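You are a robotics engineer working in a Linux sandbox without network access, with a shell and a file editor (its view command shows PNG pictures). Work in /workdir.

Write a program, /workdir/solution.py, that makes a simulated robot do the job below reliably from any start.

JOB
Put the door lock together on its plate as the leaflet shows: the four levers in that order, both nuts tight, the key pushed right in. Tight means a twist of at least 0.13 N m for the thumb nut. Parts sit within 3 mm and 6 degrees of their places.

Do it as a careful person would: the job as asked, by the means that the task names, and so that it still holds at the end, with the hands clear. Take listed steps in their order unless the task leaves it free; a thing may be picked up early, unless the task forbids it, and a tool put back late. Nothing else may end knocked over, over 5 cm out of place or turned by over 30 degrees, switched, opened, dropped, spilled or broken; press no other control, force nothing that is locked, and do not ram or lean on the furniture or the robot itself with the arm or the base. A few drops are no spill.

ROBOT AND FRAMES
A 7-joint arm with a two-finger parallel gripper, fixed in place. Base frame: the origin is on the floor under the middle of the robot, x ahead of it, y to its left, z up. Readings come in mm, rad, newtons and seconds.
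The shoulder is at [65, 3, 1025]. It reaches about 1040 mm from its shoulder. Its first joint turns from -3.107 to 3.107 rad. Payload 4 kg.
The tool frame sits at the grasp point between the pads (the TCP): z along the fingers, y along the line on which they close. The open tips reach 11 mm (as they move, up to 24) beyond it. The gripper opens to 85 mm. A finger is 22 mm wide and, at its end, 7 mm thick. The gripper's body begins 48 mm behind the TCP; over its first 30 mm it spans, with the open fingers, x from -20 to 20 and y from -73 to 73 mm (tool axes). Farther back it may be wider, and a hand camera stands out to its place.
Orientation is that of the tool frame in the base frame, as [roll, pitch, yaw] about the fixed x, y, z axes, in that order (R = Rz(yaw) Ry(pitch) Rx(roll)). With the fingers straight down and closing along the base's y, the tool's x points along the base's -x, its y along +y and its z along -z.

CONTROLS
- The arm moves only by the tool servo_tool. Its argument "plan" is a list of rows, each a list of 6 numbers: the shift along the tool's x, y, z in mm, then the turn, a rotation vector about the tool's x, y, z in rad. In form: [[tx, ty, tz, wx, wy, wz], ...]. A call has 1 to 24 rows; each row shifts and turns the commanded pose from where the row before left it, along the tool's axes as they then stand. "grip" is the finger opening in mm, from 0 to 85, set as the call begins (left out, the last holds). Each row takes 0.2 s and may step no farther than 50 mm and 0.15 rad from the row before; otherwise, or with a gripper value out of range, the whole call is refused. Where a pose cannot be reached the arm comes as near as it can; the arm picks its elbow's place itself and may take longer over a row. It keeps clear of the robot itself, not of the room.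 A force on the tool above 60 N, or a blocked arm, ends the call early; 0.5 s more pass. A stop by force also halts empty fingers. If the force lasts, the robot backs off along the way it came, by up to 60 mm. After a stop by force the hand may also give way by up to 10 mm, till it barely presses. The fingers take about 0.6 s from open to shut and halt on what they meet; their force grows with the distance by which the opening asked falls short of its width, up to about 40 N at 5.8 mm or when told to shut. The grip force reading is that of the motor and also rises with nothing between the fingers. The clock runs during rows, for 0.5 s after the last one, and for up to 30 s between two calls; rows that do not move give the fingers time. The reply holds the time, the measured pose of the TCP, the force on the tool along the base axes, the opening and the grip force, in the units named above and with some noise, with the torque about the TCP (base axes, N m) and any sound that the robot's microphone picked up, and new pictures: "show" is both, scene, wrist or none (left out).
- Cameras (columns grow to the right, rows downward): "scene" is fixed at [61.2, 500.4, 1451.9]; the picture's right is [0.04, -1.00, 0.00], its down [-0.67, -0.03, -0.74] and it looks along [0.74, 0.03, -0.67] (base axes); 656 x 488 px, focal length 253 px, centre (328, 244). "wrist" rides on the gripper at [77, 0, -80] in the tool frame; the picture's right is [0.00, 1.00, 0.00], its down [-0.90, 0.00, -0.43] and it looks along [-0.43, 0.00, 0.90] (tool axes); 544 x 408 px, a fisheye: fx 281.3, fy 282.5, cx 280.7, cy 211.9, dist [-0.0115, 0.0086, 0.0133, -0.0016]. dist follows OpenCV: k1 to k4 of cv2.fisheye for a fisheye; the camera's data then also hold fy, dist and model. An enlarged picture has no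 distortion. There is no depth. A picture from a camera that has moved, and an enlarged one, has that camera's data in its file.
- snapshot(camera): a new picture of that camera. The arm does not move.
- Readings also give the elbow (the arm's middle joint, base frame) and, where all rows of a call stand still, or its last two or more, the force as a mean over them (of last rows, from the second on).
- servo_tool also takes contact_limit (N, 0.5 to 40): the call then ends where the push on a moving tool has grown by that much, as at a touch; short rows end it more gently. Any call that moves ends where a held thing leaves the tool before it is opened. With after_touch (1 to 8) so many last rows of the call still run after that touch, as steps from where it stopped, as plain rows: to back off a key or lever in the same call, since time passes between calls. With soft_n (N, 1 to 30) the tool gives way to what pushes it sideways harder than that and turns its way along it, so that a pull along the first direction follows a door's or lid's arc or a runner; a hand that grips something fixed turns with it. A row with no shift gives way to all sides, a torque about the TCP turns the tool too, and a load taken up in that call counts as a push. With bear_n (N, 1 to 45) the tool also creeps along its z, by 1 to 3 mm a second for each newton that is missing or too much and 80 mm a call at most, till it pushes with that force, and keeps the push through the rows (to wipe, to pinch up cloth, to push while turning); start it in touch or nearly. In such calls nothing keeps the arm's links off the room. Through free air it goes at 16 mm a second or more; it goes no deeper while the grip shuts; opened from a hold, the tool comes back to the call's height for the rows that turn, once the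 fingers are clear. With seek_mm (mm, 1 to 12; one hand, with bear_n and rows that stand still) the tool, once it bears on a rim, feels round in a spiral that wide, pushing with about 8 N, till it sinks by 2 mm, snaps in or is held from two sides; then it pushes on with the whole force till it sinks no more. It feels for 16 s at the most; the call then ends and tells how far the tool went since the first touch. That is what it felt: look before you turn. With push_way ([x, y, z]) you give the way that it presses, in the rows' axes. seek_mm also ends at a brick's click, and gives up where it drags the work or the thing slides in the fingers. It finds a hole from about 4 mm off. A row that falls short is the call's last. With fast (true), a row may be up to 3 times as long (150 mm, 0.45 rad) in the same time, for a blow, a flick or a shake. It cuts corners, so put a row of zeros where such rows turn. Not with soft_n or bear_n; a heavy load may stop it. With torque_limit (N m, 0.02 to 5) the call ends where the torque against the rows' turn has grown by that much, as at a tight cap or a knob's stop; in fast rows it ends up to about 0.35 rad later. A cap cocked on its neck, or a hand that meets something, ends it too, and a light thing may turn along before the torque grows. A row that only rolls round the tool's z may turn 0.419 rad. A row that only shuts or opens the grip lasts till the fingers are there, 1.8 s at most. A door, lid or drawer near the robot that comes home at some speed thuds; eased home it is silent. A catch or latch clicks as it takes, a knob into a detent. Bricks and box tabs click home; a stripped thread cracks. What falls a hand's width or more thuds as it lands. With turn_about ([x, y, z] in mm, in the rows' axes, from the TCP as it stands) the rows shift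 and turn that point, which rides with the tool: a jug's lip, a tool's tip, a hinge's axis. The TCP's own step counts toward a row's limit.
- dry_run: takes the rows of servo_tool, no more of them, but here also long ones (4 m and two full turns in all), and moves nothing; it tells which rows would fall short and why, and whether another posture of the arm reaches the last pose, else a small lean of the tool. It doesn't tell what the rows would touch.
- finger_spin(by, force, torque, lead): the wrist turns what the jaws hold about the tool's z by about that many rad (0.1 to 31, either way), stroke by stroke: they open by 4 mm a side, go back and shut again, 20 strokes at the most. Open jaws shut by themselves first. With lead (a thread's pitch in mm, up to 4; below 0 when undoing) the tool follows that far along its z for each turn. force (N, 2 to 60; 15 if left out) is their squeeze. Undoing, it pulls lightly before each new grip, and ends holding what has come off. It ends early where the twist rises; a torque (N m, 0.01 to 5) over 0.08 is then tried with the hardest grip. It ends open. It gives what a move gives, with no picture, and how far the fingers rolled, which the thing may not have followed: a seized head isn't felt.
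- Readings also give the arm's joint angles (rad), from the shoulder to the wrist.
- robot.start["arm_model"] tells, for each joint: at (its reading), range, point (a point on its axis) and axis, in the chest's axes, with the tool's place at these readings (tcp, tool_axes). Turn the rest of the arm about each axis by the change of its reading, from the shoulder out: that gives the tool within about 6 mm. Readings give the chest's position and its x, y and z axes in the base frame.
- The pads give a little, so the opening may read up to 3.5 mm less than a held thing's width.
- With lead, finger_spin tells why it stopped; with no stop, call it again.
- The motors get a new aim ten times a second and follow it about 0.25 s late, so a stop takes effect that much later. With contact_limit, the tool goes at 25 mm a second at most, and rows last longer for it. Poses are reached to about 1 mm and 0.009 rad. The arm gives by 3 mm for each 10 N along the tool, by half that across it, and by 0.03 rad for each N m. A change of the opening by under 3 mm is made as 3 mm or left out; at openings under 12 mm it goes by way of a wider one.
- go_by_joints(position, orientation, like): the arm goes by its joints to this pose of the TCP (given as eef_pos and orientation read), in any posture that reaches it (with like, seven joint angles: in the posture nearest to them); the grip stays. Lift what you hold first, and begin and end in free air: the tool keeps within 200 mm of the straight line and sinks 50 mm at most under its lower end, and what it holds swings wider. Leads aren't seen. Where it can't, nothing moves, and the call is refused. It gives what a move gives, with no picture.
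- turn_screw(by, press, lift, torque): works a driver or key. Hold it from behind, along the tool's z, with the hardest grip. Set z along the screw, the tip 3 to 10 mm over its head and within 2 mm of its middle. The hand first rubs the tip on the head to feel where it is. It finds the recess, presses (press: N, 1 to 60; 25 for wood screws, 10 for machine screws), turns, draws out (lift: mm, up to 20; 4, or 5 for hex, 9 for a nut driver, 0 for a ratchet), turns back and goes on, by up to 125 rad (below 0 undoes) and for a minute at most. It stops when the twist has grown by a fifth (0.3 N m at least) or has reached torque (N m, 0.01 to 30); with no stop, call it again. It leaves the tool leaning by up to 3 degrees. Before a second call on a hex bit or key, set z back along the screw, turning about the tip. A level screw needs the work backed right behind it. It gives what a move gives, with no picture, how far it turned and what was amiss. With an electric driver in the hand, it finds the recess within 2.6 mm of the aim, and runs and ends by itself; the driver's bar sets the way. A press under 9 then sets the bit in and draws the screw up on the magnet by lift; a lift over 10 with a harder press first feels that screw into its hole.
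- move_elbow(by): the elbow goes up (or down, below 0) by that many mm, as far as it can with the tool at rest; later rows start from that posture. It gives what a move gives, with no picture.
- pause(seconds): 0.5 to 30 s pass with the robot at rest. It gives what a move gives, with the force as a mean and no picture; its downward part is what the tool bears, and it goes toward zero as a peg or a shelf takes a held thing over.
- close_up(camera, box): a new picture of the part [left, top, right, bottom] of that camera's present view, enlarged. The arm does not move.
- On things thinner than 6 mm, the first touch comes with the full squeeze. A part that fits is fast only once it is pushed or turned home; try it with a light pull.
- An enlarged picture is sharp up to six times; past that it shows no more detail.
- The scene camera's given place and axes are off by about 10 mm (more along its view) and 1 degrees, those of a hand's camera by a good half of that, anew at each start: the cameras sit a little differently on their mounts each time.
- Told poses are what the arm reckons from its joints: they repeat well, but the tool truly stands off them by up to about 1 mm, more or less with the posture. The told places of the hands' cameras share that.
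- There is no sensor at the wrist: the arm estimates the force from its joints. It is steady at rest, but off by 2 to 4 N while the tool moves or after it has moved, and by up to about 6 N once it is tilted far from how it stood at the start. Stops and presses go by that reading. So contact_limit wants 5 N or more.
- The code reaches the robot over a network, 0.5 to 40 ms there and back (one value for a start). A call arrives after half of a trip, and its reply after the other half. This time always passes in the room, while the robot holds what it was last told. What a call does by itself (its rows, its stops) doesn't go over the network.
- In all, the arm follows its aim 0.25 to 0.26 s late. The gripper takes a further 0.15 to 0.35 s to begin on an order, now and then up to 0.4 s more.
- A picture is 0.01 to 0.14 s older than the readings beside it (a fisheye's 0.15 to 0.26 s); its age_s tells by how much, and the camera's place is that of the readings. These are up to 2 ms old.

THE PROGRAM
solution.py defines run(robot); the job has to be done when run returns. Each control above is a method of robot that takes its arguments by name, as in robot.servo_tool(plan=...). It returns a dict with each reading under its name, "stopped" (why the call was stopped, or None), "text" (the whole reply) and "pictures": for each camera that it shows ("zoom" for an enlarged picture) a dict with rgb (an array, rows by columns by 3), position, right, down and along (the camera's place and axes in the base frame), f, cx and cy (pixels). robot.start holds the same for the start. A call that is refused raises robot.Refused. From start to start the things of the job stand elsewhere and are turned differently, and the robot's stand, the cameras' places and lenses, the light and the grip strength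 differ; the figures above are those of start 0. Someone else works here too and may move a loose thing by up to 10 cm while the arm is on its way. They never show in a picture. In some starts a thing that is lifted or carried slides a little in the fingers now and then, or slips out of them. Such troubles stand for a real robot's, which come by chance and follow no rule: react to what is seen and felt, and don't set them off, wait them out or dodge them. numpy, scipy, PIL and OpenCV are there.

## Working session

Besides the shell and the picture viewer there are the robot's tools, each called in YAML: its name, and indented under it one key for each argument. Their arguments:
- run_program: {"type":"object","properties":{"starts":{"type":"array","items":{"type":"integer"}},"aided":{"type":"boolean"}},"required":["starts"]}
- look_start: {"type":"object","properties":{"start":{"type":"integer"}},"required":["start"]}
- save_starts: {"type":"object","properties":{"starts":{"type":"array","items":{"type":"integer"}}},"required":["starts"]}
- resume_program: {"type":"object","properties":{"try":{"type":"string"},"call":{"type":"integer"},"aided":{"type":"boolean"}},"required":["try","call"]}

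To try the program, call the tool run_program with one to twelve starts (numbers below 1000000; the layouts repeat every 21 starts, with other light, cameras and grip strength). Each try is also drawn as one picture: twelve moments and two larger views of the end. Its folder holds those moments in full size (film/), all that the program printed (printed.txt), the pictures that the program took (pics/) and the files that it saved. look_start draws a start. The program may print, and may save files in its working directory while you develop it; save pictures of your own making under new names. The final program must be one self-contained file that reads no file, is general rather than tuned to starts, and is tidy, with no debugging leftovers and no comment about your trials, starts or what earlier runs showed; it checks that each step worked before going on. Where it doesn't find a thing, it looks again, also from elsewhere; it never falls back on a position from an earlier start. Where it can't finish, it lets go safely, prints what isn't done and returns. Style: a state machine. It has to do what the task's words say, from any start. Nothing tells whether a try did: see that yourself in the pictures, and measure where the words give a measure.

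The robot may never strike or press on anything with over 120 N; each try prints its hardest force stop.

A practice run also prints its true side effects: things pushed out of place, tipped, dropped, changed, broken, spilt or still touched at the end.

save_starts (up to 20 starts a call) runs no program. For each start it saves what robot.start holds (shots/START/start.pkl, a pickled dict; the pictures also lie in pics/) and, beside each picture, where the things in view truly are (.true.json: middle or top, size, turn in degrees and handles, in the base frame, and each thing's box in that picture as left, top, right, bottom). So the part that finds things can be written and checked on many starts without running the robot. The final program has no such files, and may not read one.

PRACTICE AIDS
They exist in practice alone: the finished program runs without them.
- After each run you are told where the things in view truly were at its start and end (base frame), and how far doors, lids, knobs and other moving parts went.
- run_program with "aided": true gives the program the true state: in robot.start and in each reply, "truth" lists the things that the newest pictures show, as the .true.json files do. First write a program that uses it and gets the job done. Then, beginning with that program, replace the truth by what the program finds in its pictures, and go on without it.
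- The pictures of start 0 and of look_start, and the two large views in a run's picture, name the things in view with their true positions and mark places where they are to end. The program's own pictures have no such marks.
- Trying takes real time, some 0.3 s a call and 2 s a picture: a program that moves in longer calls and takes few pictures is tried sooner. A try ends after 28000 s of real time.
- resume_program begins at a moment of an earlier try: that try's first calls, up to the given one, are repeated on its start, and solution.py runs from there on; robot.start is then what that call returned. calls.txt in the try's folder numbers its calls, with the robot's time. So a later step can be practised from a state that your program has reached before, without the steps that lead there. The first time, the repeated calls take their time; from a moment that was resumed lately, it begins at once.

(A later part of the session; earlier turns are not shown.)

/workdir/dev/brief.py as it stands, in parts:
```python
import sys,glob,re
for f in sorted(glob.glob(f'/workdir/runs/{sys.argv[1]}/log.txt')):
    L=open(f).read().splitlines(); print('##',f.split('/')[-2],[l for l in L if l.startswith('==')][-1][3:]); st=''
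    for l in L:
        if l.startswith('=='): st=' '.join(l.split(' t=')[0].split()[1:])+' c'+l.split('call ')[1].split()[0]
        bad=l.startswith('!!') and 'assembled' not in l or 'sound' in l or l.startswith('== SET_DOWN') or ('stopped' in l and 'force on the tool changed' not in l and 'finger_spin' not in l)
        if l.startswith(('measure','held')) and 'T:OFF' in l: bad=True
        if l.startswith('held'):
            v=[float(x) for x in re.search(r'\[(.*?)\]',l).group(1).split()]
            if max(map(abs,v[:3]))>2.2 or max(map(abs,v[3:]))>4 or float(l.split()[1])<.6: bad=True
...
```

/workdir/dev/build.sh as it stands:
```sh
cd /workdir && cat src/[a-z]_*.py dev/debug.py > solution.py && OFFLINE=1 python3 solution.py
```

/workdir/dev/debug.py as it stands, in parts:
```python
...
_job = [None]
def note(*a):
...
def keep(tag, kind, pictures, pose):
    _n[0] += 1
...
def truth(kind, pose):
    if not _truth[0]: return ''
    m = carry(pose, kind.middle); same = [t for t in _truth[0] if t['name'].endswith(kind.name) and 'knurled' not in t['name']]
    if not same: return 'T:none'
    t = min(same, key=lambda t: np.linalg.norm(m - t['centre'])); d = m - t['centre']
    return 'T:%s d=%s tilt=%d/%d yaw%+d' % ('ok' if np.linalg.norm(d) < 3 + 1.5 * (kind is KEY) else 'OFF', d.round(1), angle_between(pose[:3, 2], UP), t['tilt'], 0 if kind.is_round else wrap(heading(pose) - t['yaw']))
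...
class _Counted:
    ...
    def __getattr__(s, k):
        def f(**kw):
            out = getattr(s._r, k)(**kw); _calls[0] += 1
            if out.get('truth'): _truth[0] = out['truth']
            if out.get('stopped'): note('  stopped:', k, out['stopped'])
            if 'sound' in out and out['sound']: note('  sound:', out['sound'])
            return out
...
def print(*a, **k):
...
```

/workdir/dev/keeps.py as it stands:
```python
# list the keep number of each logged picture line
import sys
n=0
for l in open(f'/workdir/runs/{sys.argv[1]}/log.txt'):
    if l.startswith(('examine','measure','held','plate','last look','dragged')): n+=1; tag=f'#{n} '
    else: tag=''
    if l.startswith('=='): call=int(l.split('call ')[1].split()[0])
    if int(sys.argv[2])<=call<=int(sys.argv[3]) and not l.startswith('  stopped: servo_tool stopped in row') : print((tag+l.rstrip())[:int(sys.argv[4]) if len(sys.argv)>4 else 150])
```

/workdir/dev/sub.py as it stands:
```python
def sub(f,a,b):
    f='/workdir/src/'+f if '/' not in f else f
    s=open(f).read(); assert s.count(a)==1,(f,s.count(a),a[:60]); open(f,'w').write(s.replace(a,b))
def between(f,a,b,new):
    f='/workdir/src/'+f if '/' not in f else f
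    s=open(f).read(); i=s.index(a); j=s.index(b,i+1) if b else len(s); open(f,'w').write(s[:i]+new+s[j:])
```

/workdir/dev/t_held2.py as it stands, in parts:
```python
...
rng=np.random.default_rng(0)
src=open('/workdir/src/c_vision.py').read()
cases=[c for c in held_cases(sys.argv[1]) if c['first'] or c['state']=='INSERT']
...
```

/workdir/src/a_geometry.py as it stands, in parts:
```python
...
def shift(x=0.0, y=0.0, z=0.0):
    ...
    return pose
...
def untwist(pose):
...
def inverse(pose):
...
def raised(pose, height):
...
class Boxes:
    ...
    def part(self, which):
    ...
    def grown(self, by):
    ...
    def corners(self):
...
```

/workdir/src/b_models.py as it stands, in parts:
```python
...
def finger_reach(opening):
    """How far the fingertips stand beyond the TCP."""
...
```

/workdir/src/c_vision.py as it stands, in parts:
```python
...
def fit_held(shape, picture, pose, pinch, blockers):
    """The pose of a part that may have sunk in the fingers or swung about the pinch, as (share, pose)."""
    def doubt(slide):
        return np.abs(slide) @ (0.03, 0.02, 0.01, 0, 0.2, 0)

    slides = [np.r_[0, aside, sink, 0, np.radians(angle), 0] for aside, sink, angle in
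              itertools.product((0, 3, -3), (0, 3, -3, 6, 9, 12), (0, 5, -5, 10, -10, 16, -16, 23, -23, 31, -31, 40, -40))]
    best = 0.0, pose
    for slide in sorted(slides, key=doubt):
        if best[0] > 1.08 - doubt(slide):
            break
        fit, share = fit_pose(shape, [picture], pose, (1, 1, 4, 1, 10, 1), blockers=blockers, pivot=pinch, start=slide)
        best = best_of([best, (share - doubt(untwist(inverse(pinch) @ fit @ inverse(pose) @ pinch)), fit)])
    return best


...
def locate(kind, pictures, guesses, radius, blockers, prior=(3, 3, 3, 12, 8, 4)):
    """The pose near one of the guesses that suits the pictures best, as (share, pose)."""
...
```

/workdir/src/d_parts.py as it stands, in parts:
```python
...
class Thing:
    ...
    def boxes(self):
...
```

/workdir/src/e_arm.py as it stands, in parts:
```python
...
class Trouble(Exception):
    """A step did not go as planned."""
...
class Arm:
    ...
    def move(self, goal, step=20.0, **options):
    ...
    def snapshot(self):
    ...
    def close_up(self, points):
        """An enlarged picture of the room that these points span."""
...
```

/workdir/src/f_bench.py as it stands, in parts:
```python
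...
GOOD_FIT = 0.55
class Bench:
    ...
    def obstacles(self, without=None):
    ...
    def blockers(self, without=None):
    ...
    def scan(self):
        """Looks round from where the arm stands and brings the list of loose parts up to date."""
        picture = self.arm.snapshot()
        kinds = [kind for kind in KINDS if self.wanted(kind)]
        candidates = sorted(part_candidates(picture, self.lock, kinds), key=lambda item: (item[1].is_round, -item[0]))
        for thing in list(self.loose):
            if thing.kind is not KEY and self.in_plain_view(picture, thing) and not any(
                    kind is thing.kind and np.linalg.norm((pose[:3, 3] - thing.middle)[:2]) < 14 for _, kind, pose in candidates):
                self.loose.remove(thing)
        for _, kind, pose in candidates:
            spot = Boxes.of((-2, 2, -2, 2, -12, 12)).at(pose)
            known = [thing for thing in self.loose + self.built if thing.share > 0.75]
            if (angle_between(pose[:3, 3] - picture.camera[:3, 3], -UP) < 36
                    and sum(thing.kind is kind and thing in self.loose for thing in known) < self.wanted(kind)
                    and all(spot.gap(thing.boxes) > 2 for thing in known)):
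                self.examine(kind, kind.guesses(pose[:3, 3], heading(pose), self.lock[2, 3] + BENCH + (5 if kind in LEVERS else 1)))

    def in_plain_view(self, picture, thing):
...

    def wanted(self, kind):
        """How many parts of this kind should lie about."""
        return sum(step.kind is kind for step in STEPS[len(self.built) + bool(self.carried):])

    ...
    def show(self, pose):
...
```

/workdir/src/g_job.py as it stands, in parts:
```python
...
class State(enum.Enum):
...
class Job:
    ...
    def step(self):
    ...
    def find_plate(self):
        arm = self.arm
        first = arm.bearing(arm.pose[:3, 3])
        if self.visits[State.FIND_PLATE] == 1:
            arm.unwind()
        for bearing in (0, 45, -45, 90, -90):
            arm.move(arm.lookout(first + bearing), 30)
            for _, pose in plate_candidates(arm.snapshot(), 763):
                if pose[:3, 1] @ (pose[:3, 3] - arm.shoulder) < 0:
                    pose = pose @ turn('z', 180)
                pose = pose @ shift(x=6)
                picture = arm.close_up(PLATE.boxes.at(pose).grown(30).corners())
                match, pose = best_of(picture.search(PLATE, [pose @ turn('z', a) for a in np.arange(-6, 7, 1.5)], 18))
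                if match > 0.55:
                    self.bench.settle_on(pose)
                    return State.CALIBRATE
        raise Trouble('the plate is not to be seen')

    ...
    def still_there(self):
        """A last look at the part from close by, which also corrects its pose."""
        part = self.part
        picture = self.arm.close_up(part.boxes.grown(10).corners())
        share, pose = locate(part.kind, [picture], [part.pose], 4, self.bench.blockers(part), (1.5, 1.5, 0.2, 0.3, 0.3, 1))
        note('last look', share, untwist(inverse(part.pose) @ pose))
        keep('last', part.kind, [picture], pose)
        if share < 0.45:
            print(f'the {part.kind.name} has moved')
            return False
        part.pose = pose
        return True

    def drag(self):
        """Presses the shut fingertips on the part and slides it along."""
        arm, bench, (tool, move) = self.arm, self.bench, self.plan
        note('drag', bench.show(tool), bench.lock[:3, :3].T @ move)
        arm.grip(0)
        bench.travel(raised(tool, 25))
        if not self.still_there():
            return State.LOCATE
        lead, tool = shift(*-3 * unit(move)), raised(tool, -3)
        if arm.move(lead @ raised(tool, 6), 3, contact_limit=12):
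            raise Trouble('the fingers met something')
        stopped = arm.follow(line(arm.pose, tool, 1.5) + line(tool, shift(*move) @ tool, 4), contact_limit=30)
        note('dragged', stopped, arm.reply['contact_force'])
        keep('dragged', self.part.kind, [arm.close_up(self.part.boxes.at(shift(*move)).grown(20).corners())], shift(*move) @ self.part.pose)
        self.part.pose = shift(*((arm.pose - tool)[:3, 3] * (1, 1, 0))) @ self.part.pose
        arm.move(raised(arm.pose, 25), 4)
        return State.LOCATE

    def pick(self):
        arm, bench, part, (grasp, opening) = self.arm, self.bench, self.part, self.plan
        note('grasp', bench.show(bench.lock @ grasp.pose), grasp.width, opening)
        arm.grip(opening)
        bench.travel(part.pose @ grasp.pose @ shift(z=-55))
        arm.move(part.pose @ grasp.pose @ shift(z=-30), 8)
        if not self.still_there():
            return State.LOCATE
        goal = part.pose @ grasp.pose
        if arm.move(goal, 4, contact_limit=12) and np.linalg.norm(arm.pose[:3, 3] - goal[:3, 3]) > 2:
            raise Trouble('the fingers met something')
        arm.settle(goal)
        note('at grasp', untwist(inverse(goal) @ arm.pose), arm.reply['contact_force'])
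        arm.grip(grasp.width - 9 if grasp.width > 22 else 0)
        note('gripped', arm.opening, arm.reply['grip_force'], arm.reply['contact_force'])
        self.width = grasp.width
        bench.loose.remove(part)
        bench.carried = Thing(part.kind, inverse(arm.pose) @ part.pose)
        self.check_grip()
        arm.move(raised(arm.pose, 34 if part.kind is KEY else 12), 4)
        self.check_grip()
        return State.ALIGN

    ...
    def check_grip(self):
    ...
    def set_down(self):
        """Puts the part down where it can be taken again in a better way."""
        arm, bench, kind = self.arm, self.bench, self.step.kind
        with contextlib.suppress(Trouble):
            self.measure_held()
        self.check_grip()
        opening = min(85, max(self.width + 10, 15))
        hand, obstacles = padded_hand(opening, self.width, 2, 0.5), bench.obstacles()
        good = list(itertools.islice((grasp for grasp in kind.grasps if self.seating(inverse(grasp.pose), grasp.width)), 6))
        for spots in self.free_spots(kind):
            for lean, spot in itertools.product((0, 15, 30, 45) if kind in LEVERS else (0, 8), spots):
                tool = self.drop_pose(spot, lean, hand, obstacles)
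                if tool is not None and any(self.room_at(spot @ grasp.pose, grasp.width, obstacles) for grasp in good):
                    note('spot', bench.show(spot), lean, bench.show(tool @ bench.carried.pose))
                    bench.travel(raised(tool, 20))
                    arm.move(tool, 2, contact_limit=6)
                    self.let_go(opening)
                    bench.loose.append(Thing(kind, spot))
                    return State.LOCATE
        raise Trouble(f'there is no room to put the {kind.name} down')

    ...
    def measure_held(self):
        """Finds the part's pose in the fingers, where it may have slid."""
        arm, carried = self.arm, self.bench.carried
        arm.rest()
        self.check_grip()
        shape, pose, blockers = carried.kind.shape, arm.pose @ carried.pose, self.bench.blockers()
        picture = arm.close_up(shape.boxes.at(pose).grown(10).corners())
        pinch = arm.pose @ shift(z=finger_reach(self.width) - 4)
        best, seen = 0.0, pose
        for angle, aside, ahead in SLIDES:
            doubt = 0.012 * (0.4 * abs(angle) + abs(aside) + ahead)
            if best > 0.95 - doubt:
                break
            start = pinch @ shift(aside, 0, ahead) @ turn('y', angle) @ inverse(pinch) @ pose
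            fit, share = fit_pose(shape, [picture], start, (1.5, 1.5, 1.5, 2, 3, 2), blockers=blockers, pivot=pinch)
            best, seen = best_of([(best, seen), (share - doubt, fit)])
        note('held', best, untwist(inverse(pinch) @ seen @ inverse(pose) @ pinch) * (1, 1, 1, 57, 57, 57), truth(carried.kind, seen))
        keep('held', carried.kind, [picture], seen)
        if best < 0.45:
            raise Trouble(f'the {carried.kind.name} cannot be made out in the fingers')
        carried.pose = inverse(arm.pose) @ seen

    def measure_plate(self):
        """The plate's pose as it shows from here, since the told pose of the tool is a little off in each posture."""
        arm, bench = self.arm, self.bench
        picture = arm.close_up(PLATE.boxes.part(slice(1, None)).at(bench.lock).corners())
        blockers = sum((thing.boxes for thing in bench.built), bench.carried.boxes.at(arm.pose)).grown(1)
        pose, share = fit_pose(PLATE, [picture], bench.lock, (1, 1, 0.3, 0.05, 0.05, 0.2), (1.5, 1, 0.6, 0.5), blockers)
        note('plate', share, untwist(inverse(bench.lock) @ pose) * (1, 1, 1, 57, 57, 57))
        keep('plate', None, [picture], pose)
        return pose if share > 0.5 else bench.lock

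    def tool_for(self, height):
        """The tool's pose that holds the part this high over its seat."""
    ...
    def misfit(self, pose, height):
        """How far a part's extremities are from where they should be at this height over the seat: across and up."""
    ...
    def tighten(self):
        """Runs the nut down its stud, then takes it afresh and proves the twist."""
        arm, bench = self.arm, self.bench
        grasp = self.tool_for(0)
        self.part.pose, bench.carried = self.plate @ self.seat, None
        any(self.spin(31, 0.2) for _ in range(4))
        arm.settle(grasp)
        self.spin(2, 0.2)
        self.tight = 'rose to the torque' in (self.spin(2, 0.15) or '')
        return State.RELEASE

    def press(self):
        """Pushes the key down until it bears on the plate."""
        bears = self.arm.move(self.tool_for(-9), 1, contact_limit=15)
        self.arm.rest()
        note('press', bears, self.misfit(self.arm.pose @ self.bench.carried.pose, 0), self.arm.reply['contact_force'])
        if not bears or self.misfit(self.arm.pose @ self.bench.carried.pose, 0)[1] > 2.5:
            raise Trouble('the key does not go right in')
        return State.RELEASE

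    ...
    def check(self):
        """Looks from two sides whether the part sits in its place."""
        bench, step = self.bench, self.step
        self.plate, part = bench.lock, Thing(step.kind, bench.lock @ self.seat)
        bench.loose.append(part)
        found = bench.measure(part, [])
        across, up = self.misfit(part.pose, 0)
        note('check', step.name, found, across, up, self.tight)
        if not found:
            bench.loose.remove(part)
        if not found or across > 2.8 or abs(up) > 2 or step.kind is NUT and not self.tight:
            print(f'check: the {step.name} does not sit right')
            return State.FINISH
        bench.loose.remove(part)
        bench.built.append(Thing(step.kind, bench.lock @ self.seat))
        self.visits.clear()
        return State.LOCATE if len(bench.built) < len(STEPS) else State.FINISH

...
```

```bash
cd /workdir && python3 - <<'EOF'
exec(open('dev/sub.py').read())
sub('src/c_vision.py',"(1, 1, 4, 1, 10, 1)","(2.5, 1, 5, 1, 15, 1)")
sub('src/f_bench.py','''            if thing.kind is not KEY and self.in_plain_view(picture, thing) and not any(
                    kind is thing.kind and np.linalg.norm((pose[:3, 3] - thing.middle)[:2]) < 14 for _, kind, pose in candidates):
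                self.loose.remove(thing)
''','''            shows = any(kind is thing.kind and np.linalg.norm((pose[:3, 3] - thing.middle)[:2]) < 14 for _, kind, pose in candidates)
            if not shows and self.in_plain_view(picture, thing) and self.look_at(thing)[0] < GOOD_FIT:
                self.loose.remove(thing)
''')
sub('src/f_bench.py','''    def wanted(self, kind):''','''    def look_at(self, thing):
        """How well, and in which pose, a part shows close to where it is thought to be."""
        picture = self.arm.close_up(thing.boxes.grown(10).corners())
        share, pose = locate(thing.kind, [picture], [thing.pose], 4, self.blockers(thing), (1.5, 1.5, 0.2, 0.3, 0.3, 1))
        note('last look', share, untwist(inverse(thing.pose) @ pose))
        keep('last', thing.kind, [picture], pose)
        return share, pose

    def wanted(self, kind):''')
between('src/g_job.py','''        part = self.part
        picture = self.arm.close_up(part.boxes.grown(10).corners())''','''    def drag(self):''','''        share, pose = self.bench.look_at(self.part)
        if share < 0.45:
            print(f'the {self.part.kind.name} has moved')
            return False
        self.part.pose = pose
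        return True

''')
sub('src/g_job.py','''        arm.move(raised(arm.pose, 34 if part.kind is KEY else 12), 4)
''','''        lift = next((height for height in (12, 20, 28, 36) if part.boxes.at(shift(z=height)).gap(bench.obstacles()) > 3), 44)
        if arm.move(raised(arm.pose, lift), 4, contact_limit=25):
            raise Trouble(f'the {part.kind.name} does not come up')
''')
between('src/g_job.py','''        shape, pose, blockers = carried.kind.shape, arm.pose @ carried.pose''','''    def measure_plate(self):''','''        picture = arm.close_up(carried.boxes.at(arm.pose).grown(12).corners())
        pinch = arm.pose @ shift(z=finger_reach(self.width) - 4)
        share, seen = fit_held(carried.kind.shape, picture, arm.pose @ carried.pose, pinch, self.bench.blockers())
        note('held', share, untwist(inverse(pinch) @ seen @ inverse(arm.pose @ carried.pose) @ pinch) * (1, 1, 1, 57, 57, 57), truth(carried.kind, seen))
        keep('held', carried.kind, [picture], seen)
        if share > GOOD_FIT:
            carried.pose = inverse(arm.pose) @ seen
        return share > GOOD_FIT

''')
sub('src/g_job.py','''"""Finds the part's pose in the fingers, where it may have slid."""''','''"""Finds the part's pose in the fingers, where it may have slid; says whether it could be made out."""''')
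sub('src/g_job.py','''            self.measure_held()
            self.plate = self.measure_plate()
''','''            if not self.measure_held():
                raise Trouble(f'the {self.step.kind.name} cannot be made out in the fingers')
            self.plate = self.measure_plate()
''')
sub('src/g_job.py','''        with contextlib.suppress(Trouble):
            self.measure_held()
        self.check_grip()
''','''        self.measure_held()
''')
between('src/g_job.py','''        bears = self.arm.move(self.tool_for(-9), 1, contact_limit=15)''','''        return State.RELEASE

    def release''','''        arm = self.arm
        stopped = arm.move(self.tool_for(-9), 1, contact_limit=15)
        self.measure_held()
        note('press', stopped, self.misfit(arm.pose @ self.bench.carried.pose, 0), arm.reply['contact_force'])
        if self.misfit(arm.pose @ self.bench.carried.pose, 0)[1] > 2:
            raise Trouble('the key does not go right in')
''')
sub('src/g_job.py','''            print(f'check: the {step.name} does not sit right')
            return State.FINISH
''','''            print(f'check: the {step.name} does not sit right')
            return State.LOCATE
''')
sub('dev/debug.py',"if 'sound' in out and out['sound']: note('  sound:', out['sound'])","""for line in out['text'].splitlines():
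                if any(w in line for w in ('sound', 'heard', 'thud', 'click', 'microphone')): note('  sound:', line)
            if 'left the tool' in (out.get('stopped') or ''): note('  DROP at', _job[0].bench.show(shift(*out['eef_pos']))[:3], out['grip_width'])""")
sub('dev/debug.py',"'knurled' not in t['name']]","'knurled' not in t['name'] and t['name'] not in ('hex key', 'allen key')]")
EOF
grep -n "def still_there" -A12 src/g_job.py; sh dev/build.sh; python3 -c "import ast;ast.parse(open('solution.py').read())"; python3 -m pyflakes solution.py 2>/dev/null | head
```

```text
225:    def still_there(self):
226-        """A last look at the part from close by, which also corrects its pose."""
227-        share, pose = self.bench.look_at(self.part)
228-        if share < 0.45:
229-            print(f'the {self.part.kind.name} has moved')
230-            return False
231-        self.part.pose = pose
232-        return True
233-
234-    def drag(self):
235-        """Presses the shut fingertips on the part and slides it along."""
236-        arm, bench, (tool, move) = self.arm, self.bench, self.plan
237-        note('drag', bench.show(tool), bench.lock[:3, :3].T @ move)
```

run_program:
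  starts: [1,2,5,6,13,17]
  aided: true

```text
start 1: the program ran to its end; ended at 1509 s after 603 calls; force stops 0; side effects: none; picture: runs/034_start1/film.png
truly, at the start (base frame, mm): lock bolt middle [284.0, 483.0, 746.0], turned 137.0 degrees; brass lever middle [363.0, 607.0, 749.0], turned -39.0 degrees; blued lever middle [291.0, 532.0, 749.0], turned -45.0 degrees; copper lever middle [461.0, 636.0, 747.0], turned -70.0 degrees; black lever middle [328.0, 571.0, 749.0], turned -37.0 degrees; spacer sleeve middle [643.0, 138.0, 751.0], turned -48.0 degrees; spacer sleeve middle [526.0, 331.0, 751.0], turned -134.0 degrees; lock cover middle [648.0, 353.0, 752.0], turned -19.0 degrees; door key middle [628.0, 239.0, 775.0], turned -45.0 degrees; thumb nut middle [482.0, 348.0, 748.0], turned -18.0 degrees; thumb nut middle [578.0, 278.0, 748.0], turned -97.0 degrees; leaflet middle [638.0, 623.0, 995.0], turned -45.0 degrees; green drawer middle [733.0, 179.0, 784.0], turned -45.0 degrees; teal drawer middle [811.0, 257.0, 784.0], turned -45.0 degrees
truly, at the end (base frame, mm): lock bolt middle [520.0, 487.0, 769.0], turned -45.0 degrees; blued lever middle [505.0, 499.0, 771.0], turned -45.0 degrees; lock cover middle [502.0, 488.0, 776.0], turned -45.0 degrees; door key middle [492.0, 478.0, 796.0], turned -45.0 degrees; thumb nut middle [461.0, 509.0, 796.0], turned 84.0 degrees; thumb nut middle [523.0, 447.0, 796.0], turned 9.0 degrees
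the nut has moved
locate: the nut is no longer in its place
insert: the left nut does not go in
The lock is assembled.

start 2: the program ran to its end; ended at 1584 s after 650 calls; force stops 0; side effects: none; picture: runs/034_start2/film.png
truly, at the start (base frame, mm): lock bolt middle [315.0, 501.0, 757.0], turned 4.0 degrees; brass lever middle [306.0, 661.0, 749.0], turned -44.0 degrees; blued lever middle [210.0, 575.0, 747.0], turned -53.0 degrees; copper lever middle [363.0, 737.0, 749.0], turned -51.0 degrees; black lever middle [256.0, 634.0, 749.0], turned -49.0 degrees; spacer sleeve middle [639.0, 379.0, 751.0], turned 168.0 degrees; lock cover middle [578.0, 471.0, 752.0], turned 8.0 degrees; door key middle [557.0, 309.0, 775.0], turned -45.0 degrees; thumb nut middle [476.0, 388.0, 748.0], turned -4.0 degrees; thumb nut middle [370.0, 355.0, 748.0], turned -132.0 degrees; knurled nut middle [7.0, 693.0, 749.0], turned 135.0 degrees; knurled nut middle [46.0, 732.0, 749.0], turned 135.0 degrees
truly, at the end (base frame, mm): lock bolt middle [449.0, 558.0, 769.0], turned -45.0 degrees; lock cover middle [431.0, 559.0, 776.0], turned -45.0 degrees; door key middle [334.0, 512.0, 745.0], turned -119.0 degrees; thumb nut middle [390.0, 580.0, 796.0], turned 106.0 degrees; thumb nut middle [453.0, 518.0, 796.0], turned -15.0 degrees
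the blued lever has moved
locate: the blued lever is no longer in its place
press: the key does not go right in
align: the arm fell short
locate: the key is no longer in its place
locate: the key is not to be seen
locate: the key is not to be seen
locate: the key is not to be seen
locate: the key is not to be seen
Not done: key

start 5: the program crashed; ended at 0 s after 1 calls; force stops 0; side effects: none; picture: runs/034_start5/film.png
truly, at the start (base frame, mm): lock bolt middle [562.0, -307.0, 746.0], turned -54.0 degrees; brass lever middle [548.0, -377.0, 749.0], turned -135.0 degrees; blued lever middle [401.0, -306.0, 746.0], turned -139.0 degrees; copper lever middle [592.0, -428.0, 749.0], turned -141.0 degrees; black lever middle [480.0, -335.0, 749.0], turned -132.0 degrees; spacer sleeve middle [288.0, -472.0, 751.0], turned -35.0 degrees; spacer sleeve middle [538.0, -527.0, 751.0], turned -158.0 degrees; lock cover middle [291.0, -674.0, 752.0], turned 120.0 degrees; door key middle [168.0, -628.0, 775.0], turned -135.0 degrees; thumb nut middle [237.0, -460.0, 748.0], turned 53.0 degrees; thumb nut middle [269.0, -509.0, 748.0], turned -169.0 degrees; leaflet middle [553.0, -638.0, 995.0], turned -135.0 degrees
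truly, at the end (base frame, mm): lock bolt middle [562.0, -307.0, 746.0], turned -54.0 degrees; brass lever middle [548.0, -377.0, 749.0], turned -135.0 degrees; blued lever middle [401.0, -306.0, 746.0], turned -139.0 degrees; copper lever middle [592.0, -428.0, 749.0], turned -141.0 degrees; black lever middle [480.0, -335.0, 749.0], turned -132.0 degrees; spacer sleeve middle [288.0, -472.0, 751.0], turned -35.0 degrees; spacer sleeve middle [538.0, -527.0, 751.0], turned -158.0 degrees; lock cover middle [291.0, -674.0, 752.0], turned 120.0 degrees; door key middle [168.0, -628.0, 775.0], turned -135.0 degrees; thumb nut middle [237.0, -460.0, 748.0], turned 53.0 degrees; thumb nut middle [269.0, -509.0, 748.0], turned -169.0 degrees; leaflet middle [553.0, -638.0, 995.0], turned -135.0 degrees
Traceback (most recent call last):
  File "solution.py", line 1662, in run
    Job(r).run()
    ~~~~~~~~~~^^
  File "solution.py", line 1161, in run
    state = getattr(self, state.name.lower())()
  File "solution.py", line 1176, in find_plate
    arm.unwind()
    ~~~~~~~~~~^^
  File "solution.py", line 916, in unwind
    like=self.joints_for(goal).tolist()))
         ^^^^^^^^^^^^^^^^^^^^^^^^^^^^
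AttributeError: 'NoneType' object has no attribute 'tolist'

start 6: the program ran to its end; ended at 1691 s after 656 calls; force stops 0; side effects: none; picture: runs/034_start6/film.png
truly, at the start (base frame, mm): lock bolt middle [275.0, 429.0, 753.0], turned -29.0 degrees; brass lever middle [224.0, 628.0, 749.0], turned -44.0 degrees; blued lever middle [133.0, 481.0, 743.0], turned -76.0 degrees; copper lever middle [295.0, 688.0, 747.0], turned -45.0 degrees; black lever middle [197.0, 579.0, 749.0], turned -42.0 degrees; spacer sleeve middle [374.0, 381.0, 751.0], turned 136.0 degrees; spacer sleeve middle [324.0, 597.0, 751.0], turned 66.0 degrees; lock cover middle [506.0, 442.0, 752.0], turned -61.0 degrees; door key middle [486.0, 239.0, 775.0], turned -45.0 degrees; thumb nut middle [365.0, 338.0, 748.0], turned 9.0 degrees; thumb nut middle [390.0, 281.0, 748.0], turned 46.0 degrees; knurled nut middle [-64.0, 622.0, 749.0], turned 135.0 degrees; knurled nut middle [-25.0, 661.0, 749.0], turned 135.0 degrees; knurled nut middle [-106.0, 665.0, 749.0], turned 135.0 degrees; brass cap middle [18.0, 704.0, 746.0], turned 135.0 degrees; knurled nut middle [-67.0, 704.0, 749.0], turned 135.0 degrees
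truly, at the end (base frame, mm): lock bolt middle [378.0, 488.0, 769.0], turned -46.0 degrees; blued lever middle [363.0, 499.0, 771.0], turned -45.0 degrees; lock cover middle [360.0, 488.0, 776.0], turned -45.0 degrees; door key middle [350.0, 478.0, 796.0], turned -45.0 degrees; thumb nut middle [320.0, 509.0, 796.0], turned 118.0 degrees; thumb nut middle [382.0, 447.0, 796.0], turned 156.0 degrees; leaflet middle [503.0, 616.0, 995.0], turned -45.0 degrees; green drawer middle [592.0, 179.0, 784.0], turned -45.0 degrees
the blued lever has moved
locate: the blued lever is no longer in its place
align: the left sleeve does not come to rest in the fingers
check: the key does not sit right
The lock is assembled.

start 13: the program ran to its end; ended at 1799 s after 730 calls; force stops 0; side effects: none; picture: runs/034_start13/film.png
truly, at the start (base frame, mm): lock bolt middle [248.0, 332.0, 746.0], turned 122.0 degrees; brass lever middle [344.0, 520.0, 749.0], turned -48.0 degrees; blued lever middle [287.0, 394.0, 747.0], turned -40.0 degrees; copper lever middle [435.0, 552.0, 747.0], turned -38.0 degrees; black lever middle [294.0, 466.0, 749.0], turned -45.0 degrees; spacer sleeve middle [535.0, 174.0, 751.0], turned -46.0 degrees; spacer sleeve middle [378.0, 358.0, 751.0], turned 89.0 degrees; lock cover middle [630.0, 277.0, 752.0], turned 10.0 degrees; door key middle [592.0, 133.0, 775.0], turned -45.0 degrees; thumb nut middle [460.0, 243.0, 748.0], turned 9.0 degrees; thumb nut middle [452.0, 135.0, 748.0], turned 173.0 degrees; green drawer middle [698.0, 73.0, 784.0], turned -45.0 degrees; teal drawer middle [776.0, 151.0, 784.0], turned -45.0 degrees
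truly, at the end (base frame, mm): lock bolt middle [486.0, 381.0, 769.0], turned -45.0 degrees; lock cover middle [467.0, 381.0, 776.0], turned -46.0 degrees; door key middle [457.0, 373.0, 797.0], turned -42.0 degrees; thumb nut middle [426.0, 403.0, 796.0], turned 118.0 degrees; thumb nut middle [488.0, 341.0, 796.0], turned -77.0 degrees; leaflet middle [602.0, 517.0, 995.0], turned -45.0 degrees
align: the bolt cannot be made out in the fingers
align: the bolt cannot be made out in the fingers
locate: the bolt is no longer in its place
check: the key does not sit right
align: the arm was stopped on its way
locate: the key is not to be seen
locate: the key is not to be seen
locate: the key is not to be seen
locate: the key is not to be seen
Not done: key

start 17: the program ran to its end; ended at 1686 s after 788 calls; force stops 0; side effects: none; picture: runs/034_start17/film.png
truly, at the start (base frame, mm): lock bolt middle [337.0, 319.0, 753.0], turned 155.0 degrees; brass lever middle [354.0, 522.0, 749.0], turned -42.0 degrees; blued lever middle [240.0, 403.0, 747.0], turned -37.0 degrees; copper lever middle [380.0, 571.0, 749.0], turned -45.0 degrees; black lever middle [309.0, 473.0, 749.0], turned -44.0 degrees; spacer sleeve middle [319.0, 259.0, 751.0], turned -146.0 degrees; spacer sleeve middle [534.0, 274.0, 751.0], turned -137.0 degrees; lock cover middle [680.0, 264.0, 752.0], turned -55.0 degrees; door key middle [592.0, 133.0, 775.0], turned -45.0 degrees; thumb nut middle [398.0, 185.0, 748.0], turned -92.0 degrees; thumb nut middle [465.0, 177.0, 748.0], turned -48.0 degrees; leaflet middle [602.0, 517.0, 995.0], turned -45.0 degrees
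truly, at the end (base frame, mm): lock bolt middle [485.0, 382.0, 769.0], turned -45.0 degrees; lock cover middle [467.0, 382.0, 776.0], turned -46.0 degrees; door key middle [592.0, 133.0, 775.0], turned -45.0 degrees; thumb nut middle [426.0, 403.0, 796.0], turned 10.0 degrees; thumb nut middle [383.0, 353.0, 748.0], turned -4.0 degrees; leaflet middle [602.0, 517.0, 995.0], turned -45.0 degrees
check: the left nut does not sit right
align: the arm was stopped on its way
insert: the left nut does not go in
insert: the left nut does not go in
insert: the left nut does not go in
insert: the left nut does not go in
insert: the left nut does not go in
insert: the left nut does not go in
insert: the left nut does not go in
insert: the left nut does not go in
Not done: left nut, right nut, key
```

```bash
cd /workdir; python3 dev/brief.py '034_*' | cut -c1-190
```

```text
## 034_start1 FINISH  t=1498 call 599 cpu 46
   INSERT bolt c81 | held 0.57 [ 0.2   0.12 -0.24 -0.06  0.48  0.14] T:OFF d=[ 2.4 -2.8  0.9] tilt=0/1 yaw+0
   CHECK bolt c90 | measure bolt 0.83 [-33.4  11.8   0.4  -0.3   0.4   0.5] [(0.3, 0.05), (-0.3, 0.5)] T:OFF d=[ 2.4 -2.   0.8] tilt=0/0 yaw+0
   ALIGN blued lever c168 | held 1.04 [-0.22 -0.64  1.35  0.12  4.61 -0.1 ] T:ok d=[ 1.3 -1.6 -0.6] tilt=4/5 yaw+0
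   PICK left nut c428 | !! the nut has moved
   LOCATE left nut c434 | measure nut 0.0 [  91.4 -110.8  -13.2    0.     0.     0.3] [(0.3, 0.05), (-0.3, 0.5)] T:OFF d=[50.4 40.3 10. ] tilt=0/0 yaw+0
   LOCATE left nut c434 | !! locate: the nut is no longer in its place
   INSERT left nut c469 | !! insert: the left nut does not go in
## 034_start13 FINISH key t=1793 call 729 cpu 77
   ALIGN bolt c78 | held 0.42 [-0.97  0.11 -4.48 -0.25 18.2  -1.83] T:OFF d=[-22.8  23.5  10.6] tilt=18/0 yaw+2
   ALIGN bolt c78 | !! align: the bolt cannot be made out in the fingers
   ALIGN bolt c84 | held 0.37 [-0.31  0.19 -4.04 -0.18 17.   -1.71] T:OFF d=[-23.5  24.    9.7] tilt=17/0 yaw+2
   ALIGN bolt c84 | !! align: the bolt cannot be made out in the fingers
   SET_DOWN bolt c89 | == SET_DOWN bolt t=149 call 89 cpu 22
   SET_DOWN bolt c89 | held 0.38 [-0.2   0.15 -4.18 -0.2  17.07 -1.74] T:OFF d=[-23.6  24.   10. ] tilt=17/0 yaw+2
   LOCATE bolt c95 | measure bolt 0.45 [-119.1  -15.8  -22.1    8.6    0.1   90.4] [(0.3, 0.05), (-0.3, 0.5)] T:OFF d=[35.  33.9  1.8] tilt=8/0 yaw-179
   LOCATE bolt c95 | !! locate: the bolt is no longer in its place
   CHECK key c637 | !! check: the key does not sit right
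   ALIGN key c674 |   stopped: servo_tool stopped in row 3: the held thing left the tool; the commanded pose is now the measured one
   ALIGN key c674 | !! align: the arm was stopped on its way
   LOCATE key c682 | !! locate: the key is not to be seen
   LOCATE key c697 | !! locate: the key is not to be seen
   LOCATE key c713 | !! locate: the key is not to be seen
   LOCATE key c729 | !! locate: the key is not to be seen
   FINISH key c729 | !! Not done: key
## 034_start17 FINISH left nut t=1666 call 779 cpu 44
   ALIGN bolt c72 | held 0.95 [-0.13  0.87  2.84  0.2  -0.44 -0.54] T:ok d=[ 0.3 -1.5  0.1] tilt=0/1 yaw+0
   CHECK left nut c500 | !! check: the left nut does not sit right
   ALIGN left nut c540 |   stopped: servo_tool stopped in row 3: the held thing left the tool; the commanded pose is now the measured one
   ALIGN left nut c540 | !! align: the arm was stopped on its way
   INSERT left nut c573 | !! insert: the left nut does not go in
   SET_DOWN left nut c581 | == SET_DOWN left nut t=1345 call 581 cpu 38
   INSERT left nut c614 | !! insert: the left nut does not go in
   INSERT left nut c623 | !! insert: the left nut does not go in
   SET_DOWN left nut c631 | == SET_DOWN left nut t=1425 call 631 cpu 39
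   INSERT left nut c665 | !! insert: the left nut does not go in
   INSERT left nut c677 | !! insert: the left nut does not go in
   SET_DOWN left nut c685 | == SET_DOWN left nut t=1510 call 685 cpu 41
   INSERT left nut c717 | !! insert: the left nut does not go in
   INSERT left nut c730 | !! insert: the left nut does not go in
   SET_DOWN left nut c738 | == SET_DOWN left nut t=1596 call 738 cpu 43
   INSERT left nut c772 | !! insert: the left nut does not go in
   FINISH left nut c779 | !! Not done: left nut, right nut, key
## 034_start2 FINISH key t=1575 call 647 cpu 49
   ALIGN bolt c73 | held 0.86 [-0.18  0.43  2.59 -0.09 -1.94 -0.3 ] T:ok d=[1.7 0.7 0.4] tilt=1/2 yaw+0
   DRAG blued lever c136 | !! the blued lever has moved
   LOCATE blued lever c139 | measure blued lever 0.28 [-136.7 -128.   -26.9   18.6   -3.3 -178.5] [(0.3, 0.05), (-0.3, 0.5)] T:OFF d=[-2.8 82.6 -2.8] tilt=18/0 yaw-173
   LOCATE blued lever c139 | !! locate: the blued lever is no longer in its place
   PRESS key c544 | !! press: the key does not go right in
   ALIGN key c549 | !! align: the arm fell short
   SET_DOWN key c552 | == SET_DOWN key t=1445 call 552 cpu 39
   SET_DOWN key c552 | held 0.98 [ 0.09 -0.5   2.49 -0.16 -1.15 -0.25] T:ok d=[0.3 0.  0.7] tilt=1/2 yaw+0
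   LOCATE key c558 | measure key 0.09 [ -3.4 -83.9 -26.   -1.8  -3.1   0.3] [(0.3, 0.05), (-0.3, 0.5)] T:OFF d=[ 33.9 -10.4  25.4] tilt=3/99 yaw+74
   LOCATE key c558 | !! locate: the key is no longer in its place
   LOCATE key c568 | !! locate: the key is not to be seen
   LOCATE key c597 | !! locate: the key is not to be seen
   LOCATE key c624 | !! locate: the key is not to be seen
   LOCATE key c647 | !! locate: the key is not to be seen
   FINISH key c647 | !! Not done: key
## 034_start5 FIND_PLATE bolt t=0 call 0 cpu 1
## 034_start6 FINISH  t=1681 call 652 cpu 56
   PICK blued lever c138 | !! the blued lever has moved
   LOCATE blued lever c143 | measure blued lever 0.23 [-145.7 -178.   -24.2    1.6  -12.9  150. ] [(0.3, 0.05), (-0.3, 0.5)] T:OFF d=[-4.1 37.8  5.5] tilt=12/0 yaw-178
   LOCATE blued lever c143 | !! locate: the blued lever is no longer in its place
   ALIGN left sleeve c297 | !! align: the left sleeve does not come to rest in the fingers
   PRESS key c595 | held 0.85 [ 0.84 -0.12  2.24 -0.02 -9.24 -0.06] T:ok d=[-1.7 -0.4 -1.2] tilt=9/1 yaw+0
   CHECK key c601 | !! check: the key does not sit right
   PRESS key c639 | held 0.81 [ 2.06  0.1   2.88 -0.53 -4.78 -0.26] T:ok d=[-0.1 -2.4 -2.3] tilt=4/0 yaw+0
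```

```bash
cd /workdir && for r in "1 565 620" "2 520 556" "6 570 660" "13 608 682"; do set -- $r; echo "## $1"; python3 dev/keeps.py 034_start$1 $2 $3 150 | grep -E "key|held|press|inserted|gripped|DROP|plate" | grep -v "^==\|examine"; done
```

```text
## 1
gripped 3.9 35.0 [0.9, 0.2, -1.1]
#96 held 0.94 [ 0.2  -0.29  0.4  -0.24  0.41 -0.26] T:ok d=[ 0.8 -2.   1. ] tilt=0/0 yaw+0
#97 plate 0.94 [ 0.05 -0.26 -0.02 -0.   -0.   -0.01]
inserted False 2.0 [-0.44 -0.33 -0.31] [0.9, -0.2, -1.4] misfit 0.58 0.36
#98 held 0.98 [ 0.11  0.02 -0.42 -0.57 -2.33 -0.23] T:ok d=[-0.2 -1.8  1.1] tilt=2/1 yaw+0
press False (np.float64(2.157644265938366), np.float64(-0.7746225615233016)) [-1.3, -2.5, 10.9]
#99 measure key 0.8 [  0.1 -11.7   1.4  -0.4  -0.3  -0.3] [(0.3, 0.05), (-0.3, 0.5)] T:ok d=[ 1.  -2.1  2.1] tilt=0/0 yaw+0
check key True 0.84 -0.18 True
## 2
gripped 4.0 25.5 [0.2, -0.3, -0.2]
#86 held 0.94 [ 0.44  0.    0.49  0.4  -0.28  0.28] T:ok d=[ 0.6 -0.4  1.2] tilt=0/1 yaw+0
#87 plate 1.0 [-0.34  0.1   0.    0.    0.   -0.  ]
inserted False 2.0 [-0.25  0.07 -0.73] [-0.2, -0.8, 1.0] misfit 0.46 0.76
#88 held 0.9 [-0.7   0.12 -1.97 -0.36  1.64 -0.09] T:ok d=[-0.6  0.1  2.6] tilt=1/1 yaw+0
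press False (np.float64(1.4504273082933117), np.float64(2.0775477174473735)) [-2.1, -1.8, 12.1]
!! press: the key does not go right in
#89 held 0.98 [ 0.09 -0.5   2.49 -0.16 -1.15 -0.25] T:ok d=[0.3 0.  0.7] tilt=1/2 yaw+0
## 6
gripped 4.1 28.6 [-0.6, -0.1, -1.3]
#104 held 0.95 [ 0.19 -0.48 -0.07 -0.45  1.11 -0.26] T:ok d=[-0.1 -1.8  1.7] tilt=1/0 yaw+0
#105 plate 1.0 [-0.09 -0.16 -0.   -0.    0.    0.04]
inserted False 2.0 [ 0.06 -0.41  1.35] [1.1, 0.0, -1.1] misfit 0.44 -1.36
#106 held 0.85 [ 0.84 -0.12  2.24 -0.02 -9.24 -0.06] T:ok d=[-1.7 -0.4 -1.2] tilt=9/1 yaw+0
press False (np.float64(7.611214944712021), np.float64(-4.8415616184072405)) [-0.6, -4.4, 12.3]
#107 measure key 0.79 [ -0.3 -12.9   0.5   3.8  -2.5  -0.6] [(0.3, 0.05), (-0.3, 0.5)] T:ok d=[-1.  -2.2  0.8] tilt=4/5 yaw+0
check key True 6.35 -1.85 True
!! check: the key does not sit right
#108 measure key 0.79 [ -1.2 -10.9   0.7   5.5  -1.3   0.7] [(0.3, 0.05), (-0.3, 0.5)] T:ok d=[-0.4 -1.5  0.9] tilt=5/5 yaw+1
gripped 4.1 28.5 [0.4, -0.7, -2.3]
#111 held 0.97 [ 0.35 -0.39 -0.05 -0.77  0.99 -0.32] T:ok d=[ 0.4 -1.6  0.8] tilt=1/1 yaw+0
#112 plate 0.0 [-0.12  0.81 -0.08 -0.   -0.    0.01]
inserted False 2.0 [-0.3  -0.13  0.09] [0.8, -0.5, -1.0] misfit 0.32 -0.11
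#113 held 0.81 [ 2.06  0.1   2.88 -0.53 -4.78 -0.26] T:ok d=[-0.1 -2.4 -2.3] tilt=4/0 yaw+0
press False (np.float64(3.1877360905939014), np.float64(-4.709026502484221)) [-1.0, -3.7, 10.7]
#114 measure key 0.72 [ -0.3 -12.7   0.2  -1.4  -0.7  -0.4] [(0.3, 0.05), (-0.3, 0.5)] T:ok d=[ 0.1 -1.7  0.9] tilt=1/0 yaw+0
check key True 1.48 -1.51 True
## 13
gripped 4.0 28.5 [0.1, -0.8, 0.0]
#101 held 0.96 [ 1.07 -0.07 -0.83  0.38 -0.12  0.17] T:ok d=[0.4 0.2 2.4] tilt=0/1 yaw+0
#102 plate 1.0 [-0.24 -0.3   0.02 -0.    0.    0.05]
inserted False 2.0 [ 0.18 -0.03  0.13] [0.7, -1.0, 0.1] misfit 0.43 -0.17
#103 held 0.88 [ 0.09  0.07 -0.98 -0.43  0.88 -0.1 ] T:ok d=[ 0.8 -1.1  2.6] tilt=1/1 yaw+0
press False (np.float64(1.5242484575347344), np.float64(1.1498297123395105)) [-2.9, -5.2, 13.5]
#104 measure key 0.76 [  0.3 -13.6   0.1   3.1   0.1   0.7] [(0.3, 0.05), (-0.3, 0.5)] T:ok d=[-0.1  0.3  1. ] tilt=3/5 yaw+1
check key True 5.38 -2.0 True
!! check: the key does not sit right
#105 measure key 0.77 [ -0.4 -11.6   1.7   5.3   1.4   1.1] [(0.3, 0.05), (-0.3, 0.5)] T:ok d=[0.5 0.7 2.4] tilt=5/5 yaw+1
gripped 4.0 28.4 [1.8, 0.1, -1.0]
  DROP at [  0.5  -9.8 117.1] 0.0
!! locate: the key is not to be seen
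```

```bash
cd /workdir && python3 dev/keeps.py 034_start17 455 632 160 | grep -v "^== \(ALIGN\|INSERT\|RELEASE\|RECOVER\)\|examine\|^plan\|^at grasp\|last look" | head -64; echo; grep -h "^inserted" runs/034_start{1,2,6,13}/log.txt | grep " 3.0 "
```

```text
== LOCATE left nut t=916 call 458 cpu 35
#74 measure nut 1.12 [  90.3 -188.1  -22.4    0.2    0.1    0.3] [(0.3, 0.05), (-0.3, 0.5)] T:ok d=[-0.  -1.1  0.8] tilt=0/0 yaw+0
== PICK left nut t=926 call 465 cpu 35
grasp [  0.    0.   26.5 180.    0.    0. ] 19 31
gripped 18.7 29.6 [1.3, 2.6, 1.4]
#76 held 1.14 [-0.11  0.02 -0.15  0.03 -0.22  0.01] T:ok d=[ 0.2 -1.   0.8] tilt=0/0 yaw+0
#77 plate 1.04 [ 0.14 -0.23 -0.    0.    0.    0.06]
#78 held 1.13 [ 0.08 -0.05  0.09  0.01 -0.24  0.  ] T:ok d=[-0.3 -0.9  0.4] tilt=0/0 yaw+0
inserted True 3.0 [ 0.19 -0.23 -3.25] [-0.6, 1.9, 2.3] misfit 0.4 3.17
== TIGHTEN left nut t=968 call 488 cpu 35
spin [425.6, 403.0, 818.5] -2.95 15.88 6
spin [425.2, 402.9, 816.3] -2.93 15.71 6
  stopped: finger_spin the twist at the wrist rose to the torque asked for
spin [425.4, 403.6, 815.0] -1.68 5.29 4
  stopped: finger_spin the twist at the wrist rose to the torque asked for
spin [424.8, 402.3, 815.1] -0.38 0.19 2
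spin [425.7, 403.4, 815.2] -2.0 2.01 3
== CHECK left nut t=1182 call 500 cpu 35
#79 measure nut 1.05 [-44.2 -14.   25.4   0.1  -0.   89.7] [(0.3, 0.05), (-0.3, 0.5)] T:ok d=[-0.4 -0.8  0.6] tilt=0/0 yaw+0
check left nut True 0.19 0.39 False
!! check: the left nut does not sit right
== LOCATE left nut t=1212 call 511 cpu 36
#80 measure nut 1.06 [-44.1 -13.9  25.4   0.   -0.1  89.4] [(0.3, 0.05), (-0.3, 0.5)] T:ok d=[-0.3 -0.8  0.7] tilt=0/0 yaw+0
== PICK left nut t=1245 call 525 cpu 36
grasp [  0.    0.   26.5 180.    0.    0. ] 19 31
gripped 18.7 30.4 [0.2, 3.3, 2.2]
  DROP at [-44.3 -11.8  77. ] 0.0
!! align: the arm was stopped on its way
== LOCATE left nut t=1289 call 549 cpu 37
#83 measure nut 1.1 [ 142.8 -146.1  -22.4    0.     0.     0. ] [(0.3, 0.05), (-0.3, 0.5)] T:ok d=[-0.1 -0.4  0.8] tilt=0/0 yaw+0
== PICK left nut t=1300 call 555 cpu 37
grasp [  0.    0.   26.5 180.    0.    0. ] 19 31
gripped 18.7 29.7 [1.7, 2.8, 0.0]
#85 held 1.1 [ 0.13  0.11 -0.44 -0.03 -0.1  -0.  ] T:ok d=[ 0.2 -1.1  0.7] tilt=0/0 yaw+0
#86 plate 1.03 [-0.06 -0.37  0.07 -0.    0.    0.1 ]
#87 held 1.11 [ 0.03 -0.03 -0.06 -0.04 -0.18 -0.  ] T:ok d=[-0.1 -1.4  0.5] tilt=0/0 yaw+0
inserted True 3.0 [ -0.53  -0.1  -13.09] [1.5, 2.5, 1.2] misfit 0.6 13.15
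!! insert: the left nut does not go in
== SET_DOWN left nut t=1345 call 581 cpu 38
#88 held 1.11 [ 0.   -0.01  0.01 -0.03  0.11  0.  ] T:ok d=[-0.1 -1.4  0.5] tilt=0/0 yaw+0
spot [-40. -80. -23.   0.   0.  45.] 0 [-40.  -80.  -22.5   0.    0.   45. ]
== LOCATE left nut t=1361 call 589 cpu 38
#89 measure nut 1.05 [-39.7 -78.9 -22.8   0.3  -0.3  44.9] [(0.3, 0.05), (-0.3, 0.5)] T:ok d=[-0.  -1.1  0.4] tilt=0/0 yaw+0
== PICK left nut t=1372 call 595 cpu 39
grasp [  0.    0.   26.5 180.    0.   15. ] 19 31
gripped 18.7 29.9 [-0.2, 0.8, 1.2]
#91 held 1.05 [-0.6   0.02 -0.07 -0.02  0.14  0.  ] T:ok d=[-0.3 -1.5  0.7] tilt=0/0 yaw+0
#92 plate 1.04 [ 0.1  -0.45  0.09 -0.    0.    0.09]
#93 held 1.11 [-0.04  0.06 -0.02 -0.04 -0.13 -0.01] T:ok d=[-0.2 -1.2  0.5] tilt=0/0 yaw+0
inserted True 3.0 [  0.34   0.09 -13.12] [1.5, 0.0, -0.9] misfit 0.37 13.15
!! insert: the left nut does not go in
#94 held 1.11 [-0.03 -0.03  0.03 -0.01 -0.06  0.  ] T:ok d=[ 0.2 -1.1  0.5] tilt=0/0 yaw+0
#95 plate 1.04 [ 0.08 -0.51  0.05 -0.    0.    0.08]
#96 held 1.11 [-0.04  0.03 -0.16 -0.01 -0.62 -0.  ] T:ok d=[-0.2 -1.1  0.4] tilt=0/0 yaw+0
inserted True 3.0 [  0.48   0.   -12.98] [-0.5, 1.8, -0.7] misfit 0.56 13.15
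!! insert: the left nut does not go in
== SET_DOWN left nut t=1425 call 631 cpu 39
#97 held 1.12 [-0.01  0.01  0.01  0.   -0.06  0.01] T:ok d=[-0.2 -1.1  0.4] tilt=0/0 yaw+0
spot [-40. -80. -23.   0.   0.  45.] 0 [-40.  -80.  -22.5   0.    0.   45. ]

inserted True 3.0 [ 0.95 -0.4  -5.67] [1.3, -0.1, -1.5] misfit 1.18 5.77
inserted True 3.0 [-0.14  0.08 -3.23] [0.3, -0.3, -0.8] misfit 0.13 3.21
inserted False 3.0 [-0.08 -0.21 -3.06] [0.7, -2.5, 2.7] misfit 0.27 2.89
inserted False 3.0 [ 0.29 -0.02 -3.23] [-0.3, -1.1, 4.6] misfit 0.63 3.13
inserted False 3.0 [ 0.17 -0.12 -3.42] [-1.0, -1.9, 5.5] misfit 0.27 3.5
inserted True 3.0 [ 0.6  -0.42 -3.15] [0.3, -0.8, 0.2] misfit 0.85 3.31
inserted True 3.0 [-0.17 -0.21 -3.32] [-0.1, -0.3, -0.1] misfit 0.26 3.35
inserted False 3.0 [ 0.36  0.18 -3.09] [-0.3, -3.1, 4.9] misfit 0.64 3.22
inserted True 3.0 [-0.13  0.31 -3.09] [-0.2, -0.2, 1.0] misfit 0.34 3.22
```

```bash
cd /workdir && sed -n '488,500p' runs/034_start17/calls.txt | tr '\n' ';'; cat > solution.py <<'EOF'
import numpy as np
def run(robot):
    def nut(tag, r=None):
        s = robot.snapshot(camera='wrist'); e = np.array(robot.pause(seconds=0.5)['eef_pos'])
        t = min((t for t in s['truth'] if t['name'] == 'thumb nut'), key=lambda t: np.linalg.norm(np.array(t['centre']) - e))
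        print(tag, 'yaw', t['yaw'], 'z', t['centre'][2], '|', r and (r['stopped'], r.get('fingers rolled'), r.get('strokes'), r['joint angles'][6], r['torque'][2]))
    nut('start')
    for force, torque in ((15, 0.15), (15, 0.15), (15, 0.2), (30, 0.2), (30, 0.2), (30, 0.2), (8, 0.2)):
        r = robot.finger_spin(by=2, force=force, torque=torque, lead=1.0)
        nut((force, torque), r)
    print(r['text'])
    r = robot.servo_tool(plan=[[0] * 6] * 8, grip=0); print(r['grip_force'], r['torque'])
    for i in range(8):
        r = robot.servo_tool(plan=[[0, 0, 0, 0, 0, 0.012]] + [[0] * 6] * 3); print(r['torque'][2], r['orientation'][2], end='; ')
    robot.servo_tool(plan=[[0] * 6] * 6, grip=30)
    nut('by hand')
EOF
```

```text
488 967.9 s close_up;489 1029.5 s finger_spin;490 1099.9 s finger_spin;491 1138.2 s finger_spin;492 1139.8 s pause;493 1144.5 s servo_tool;494 1146.4 s servo_tool;495 1148.3 s servo_tool;496 1150.2 s servo_tool;497 1161.7 s finger_spin;498 1177.0 s finger_spin;499 1178.8 s servo_tool;500 1182.0 s servo_tool;
```

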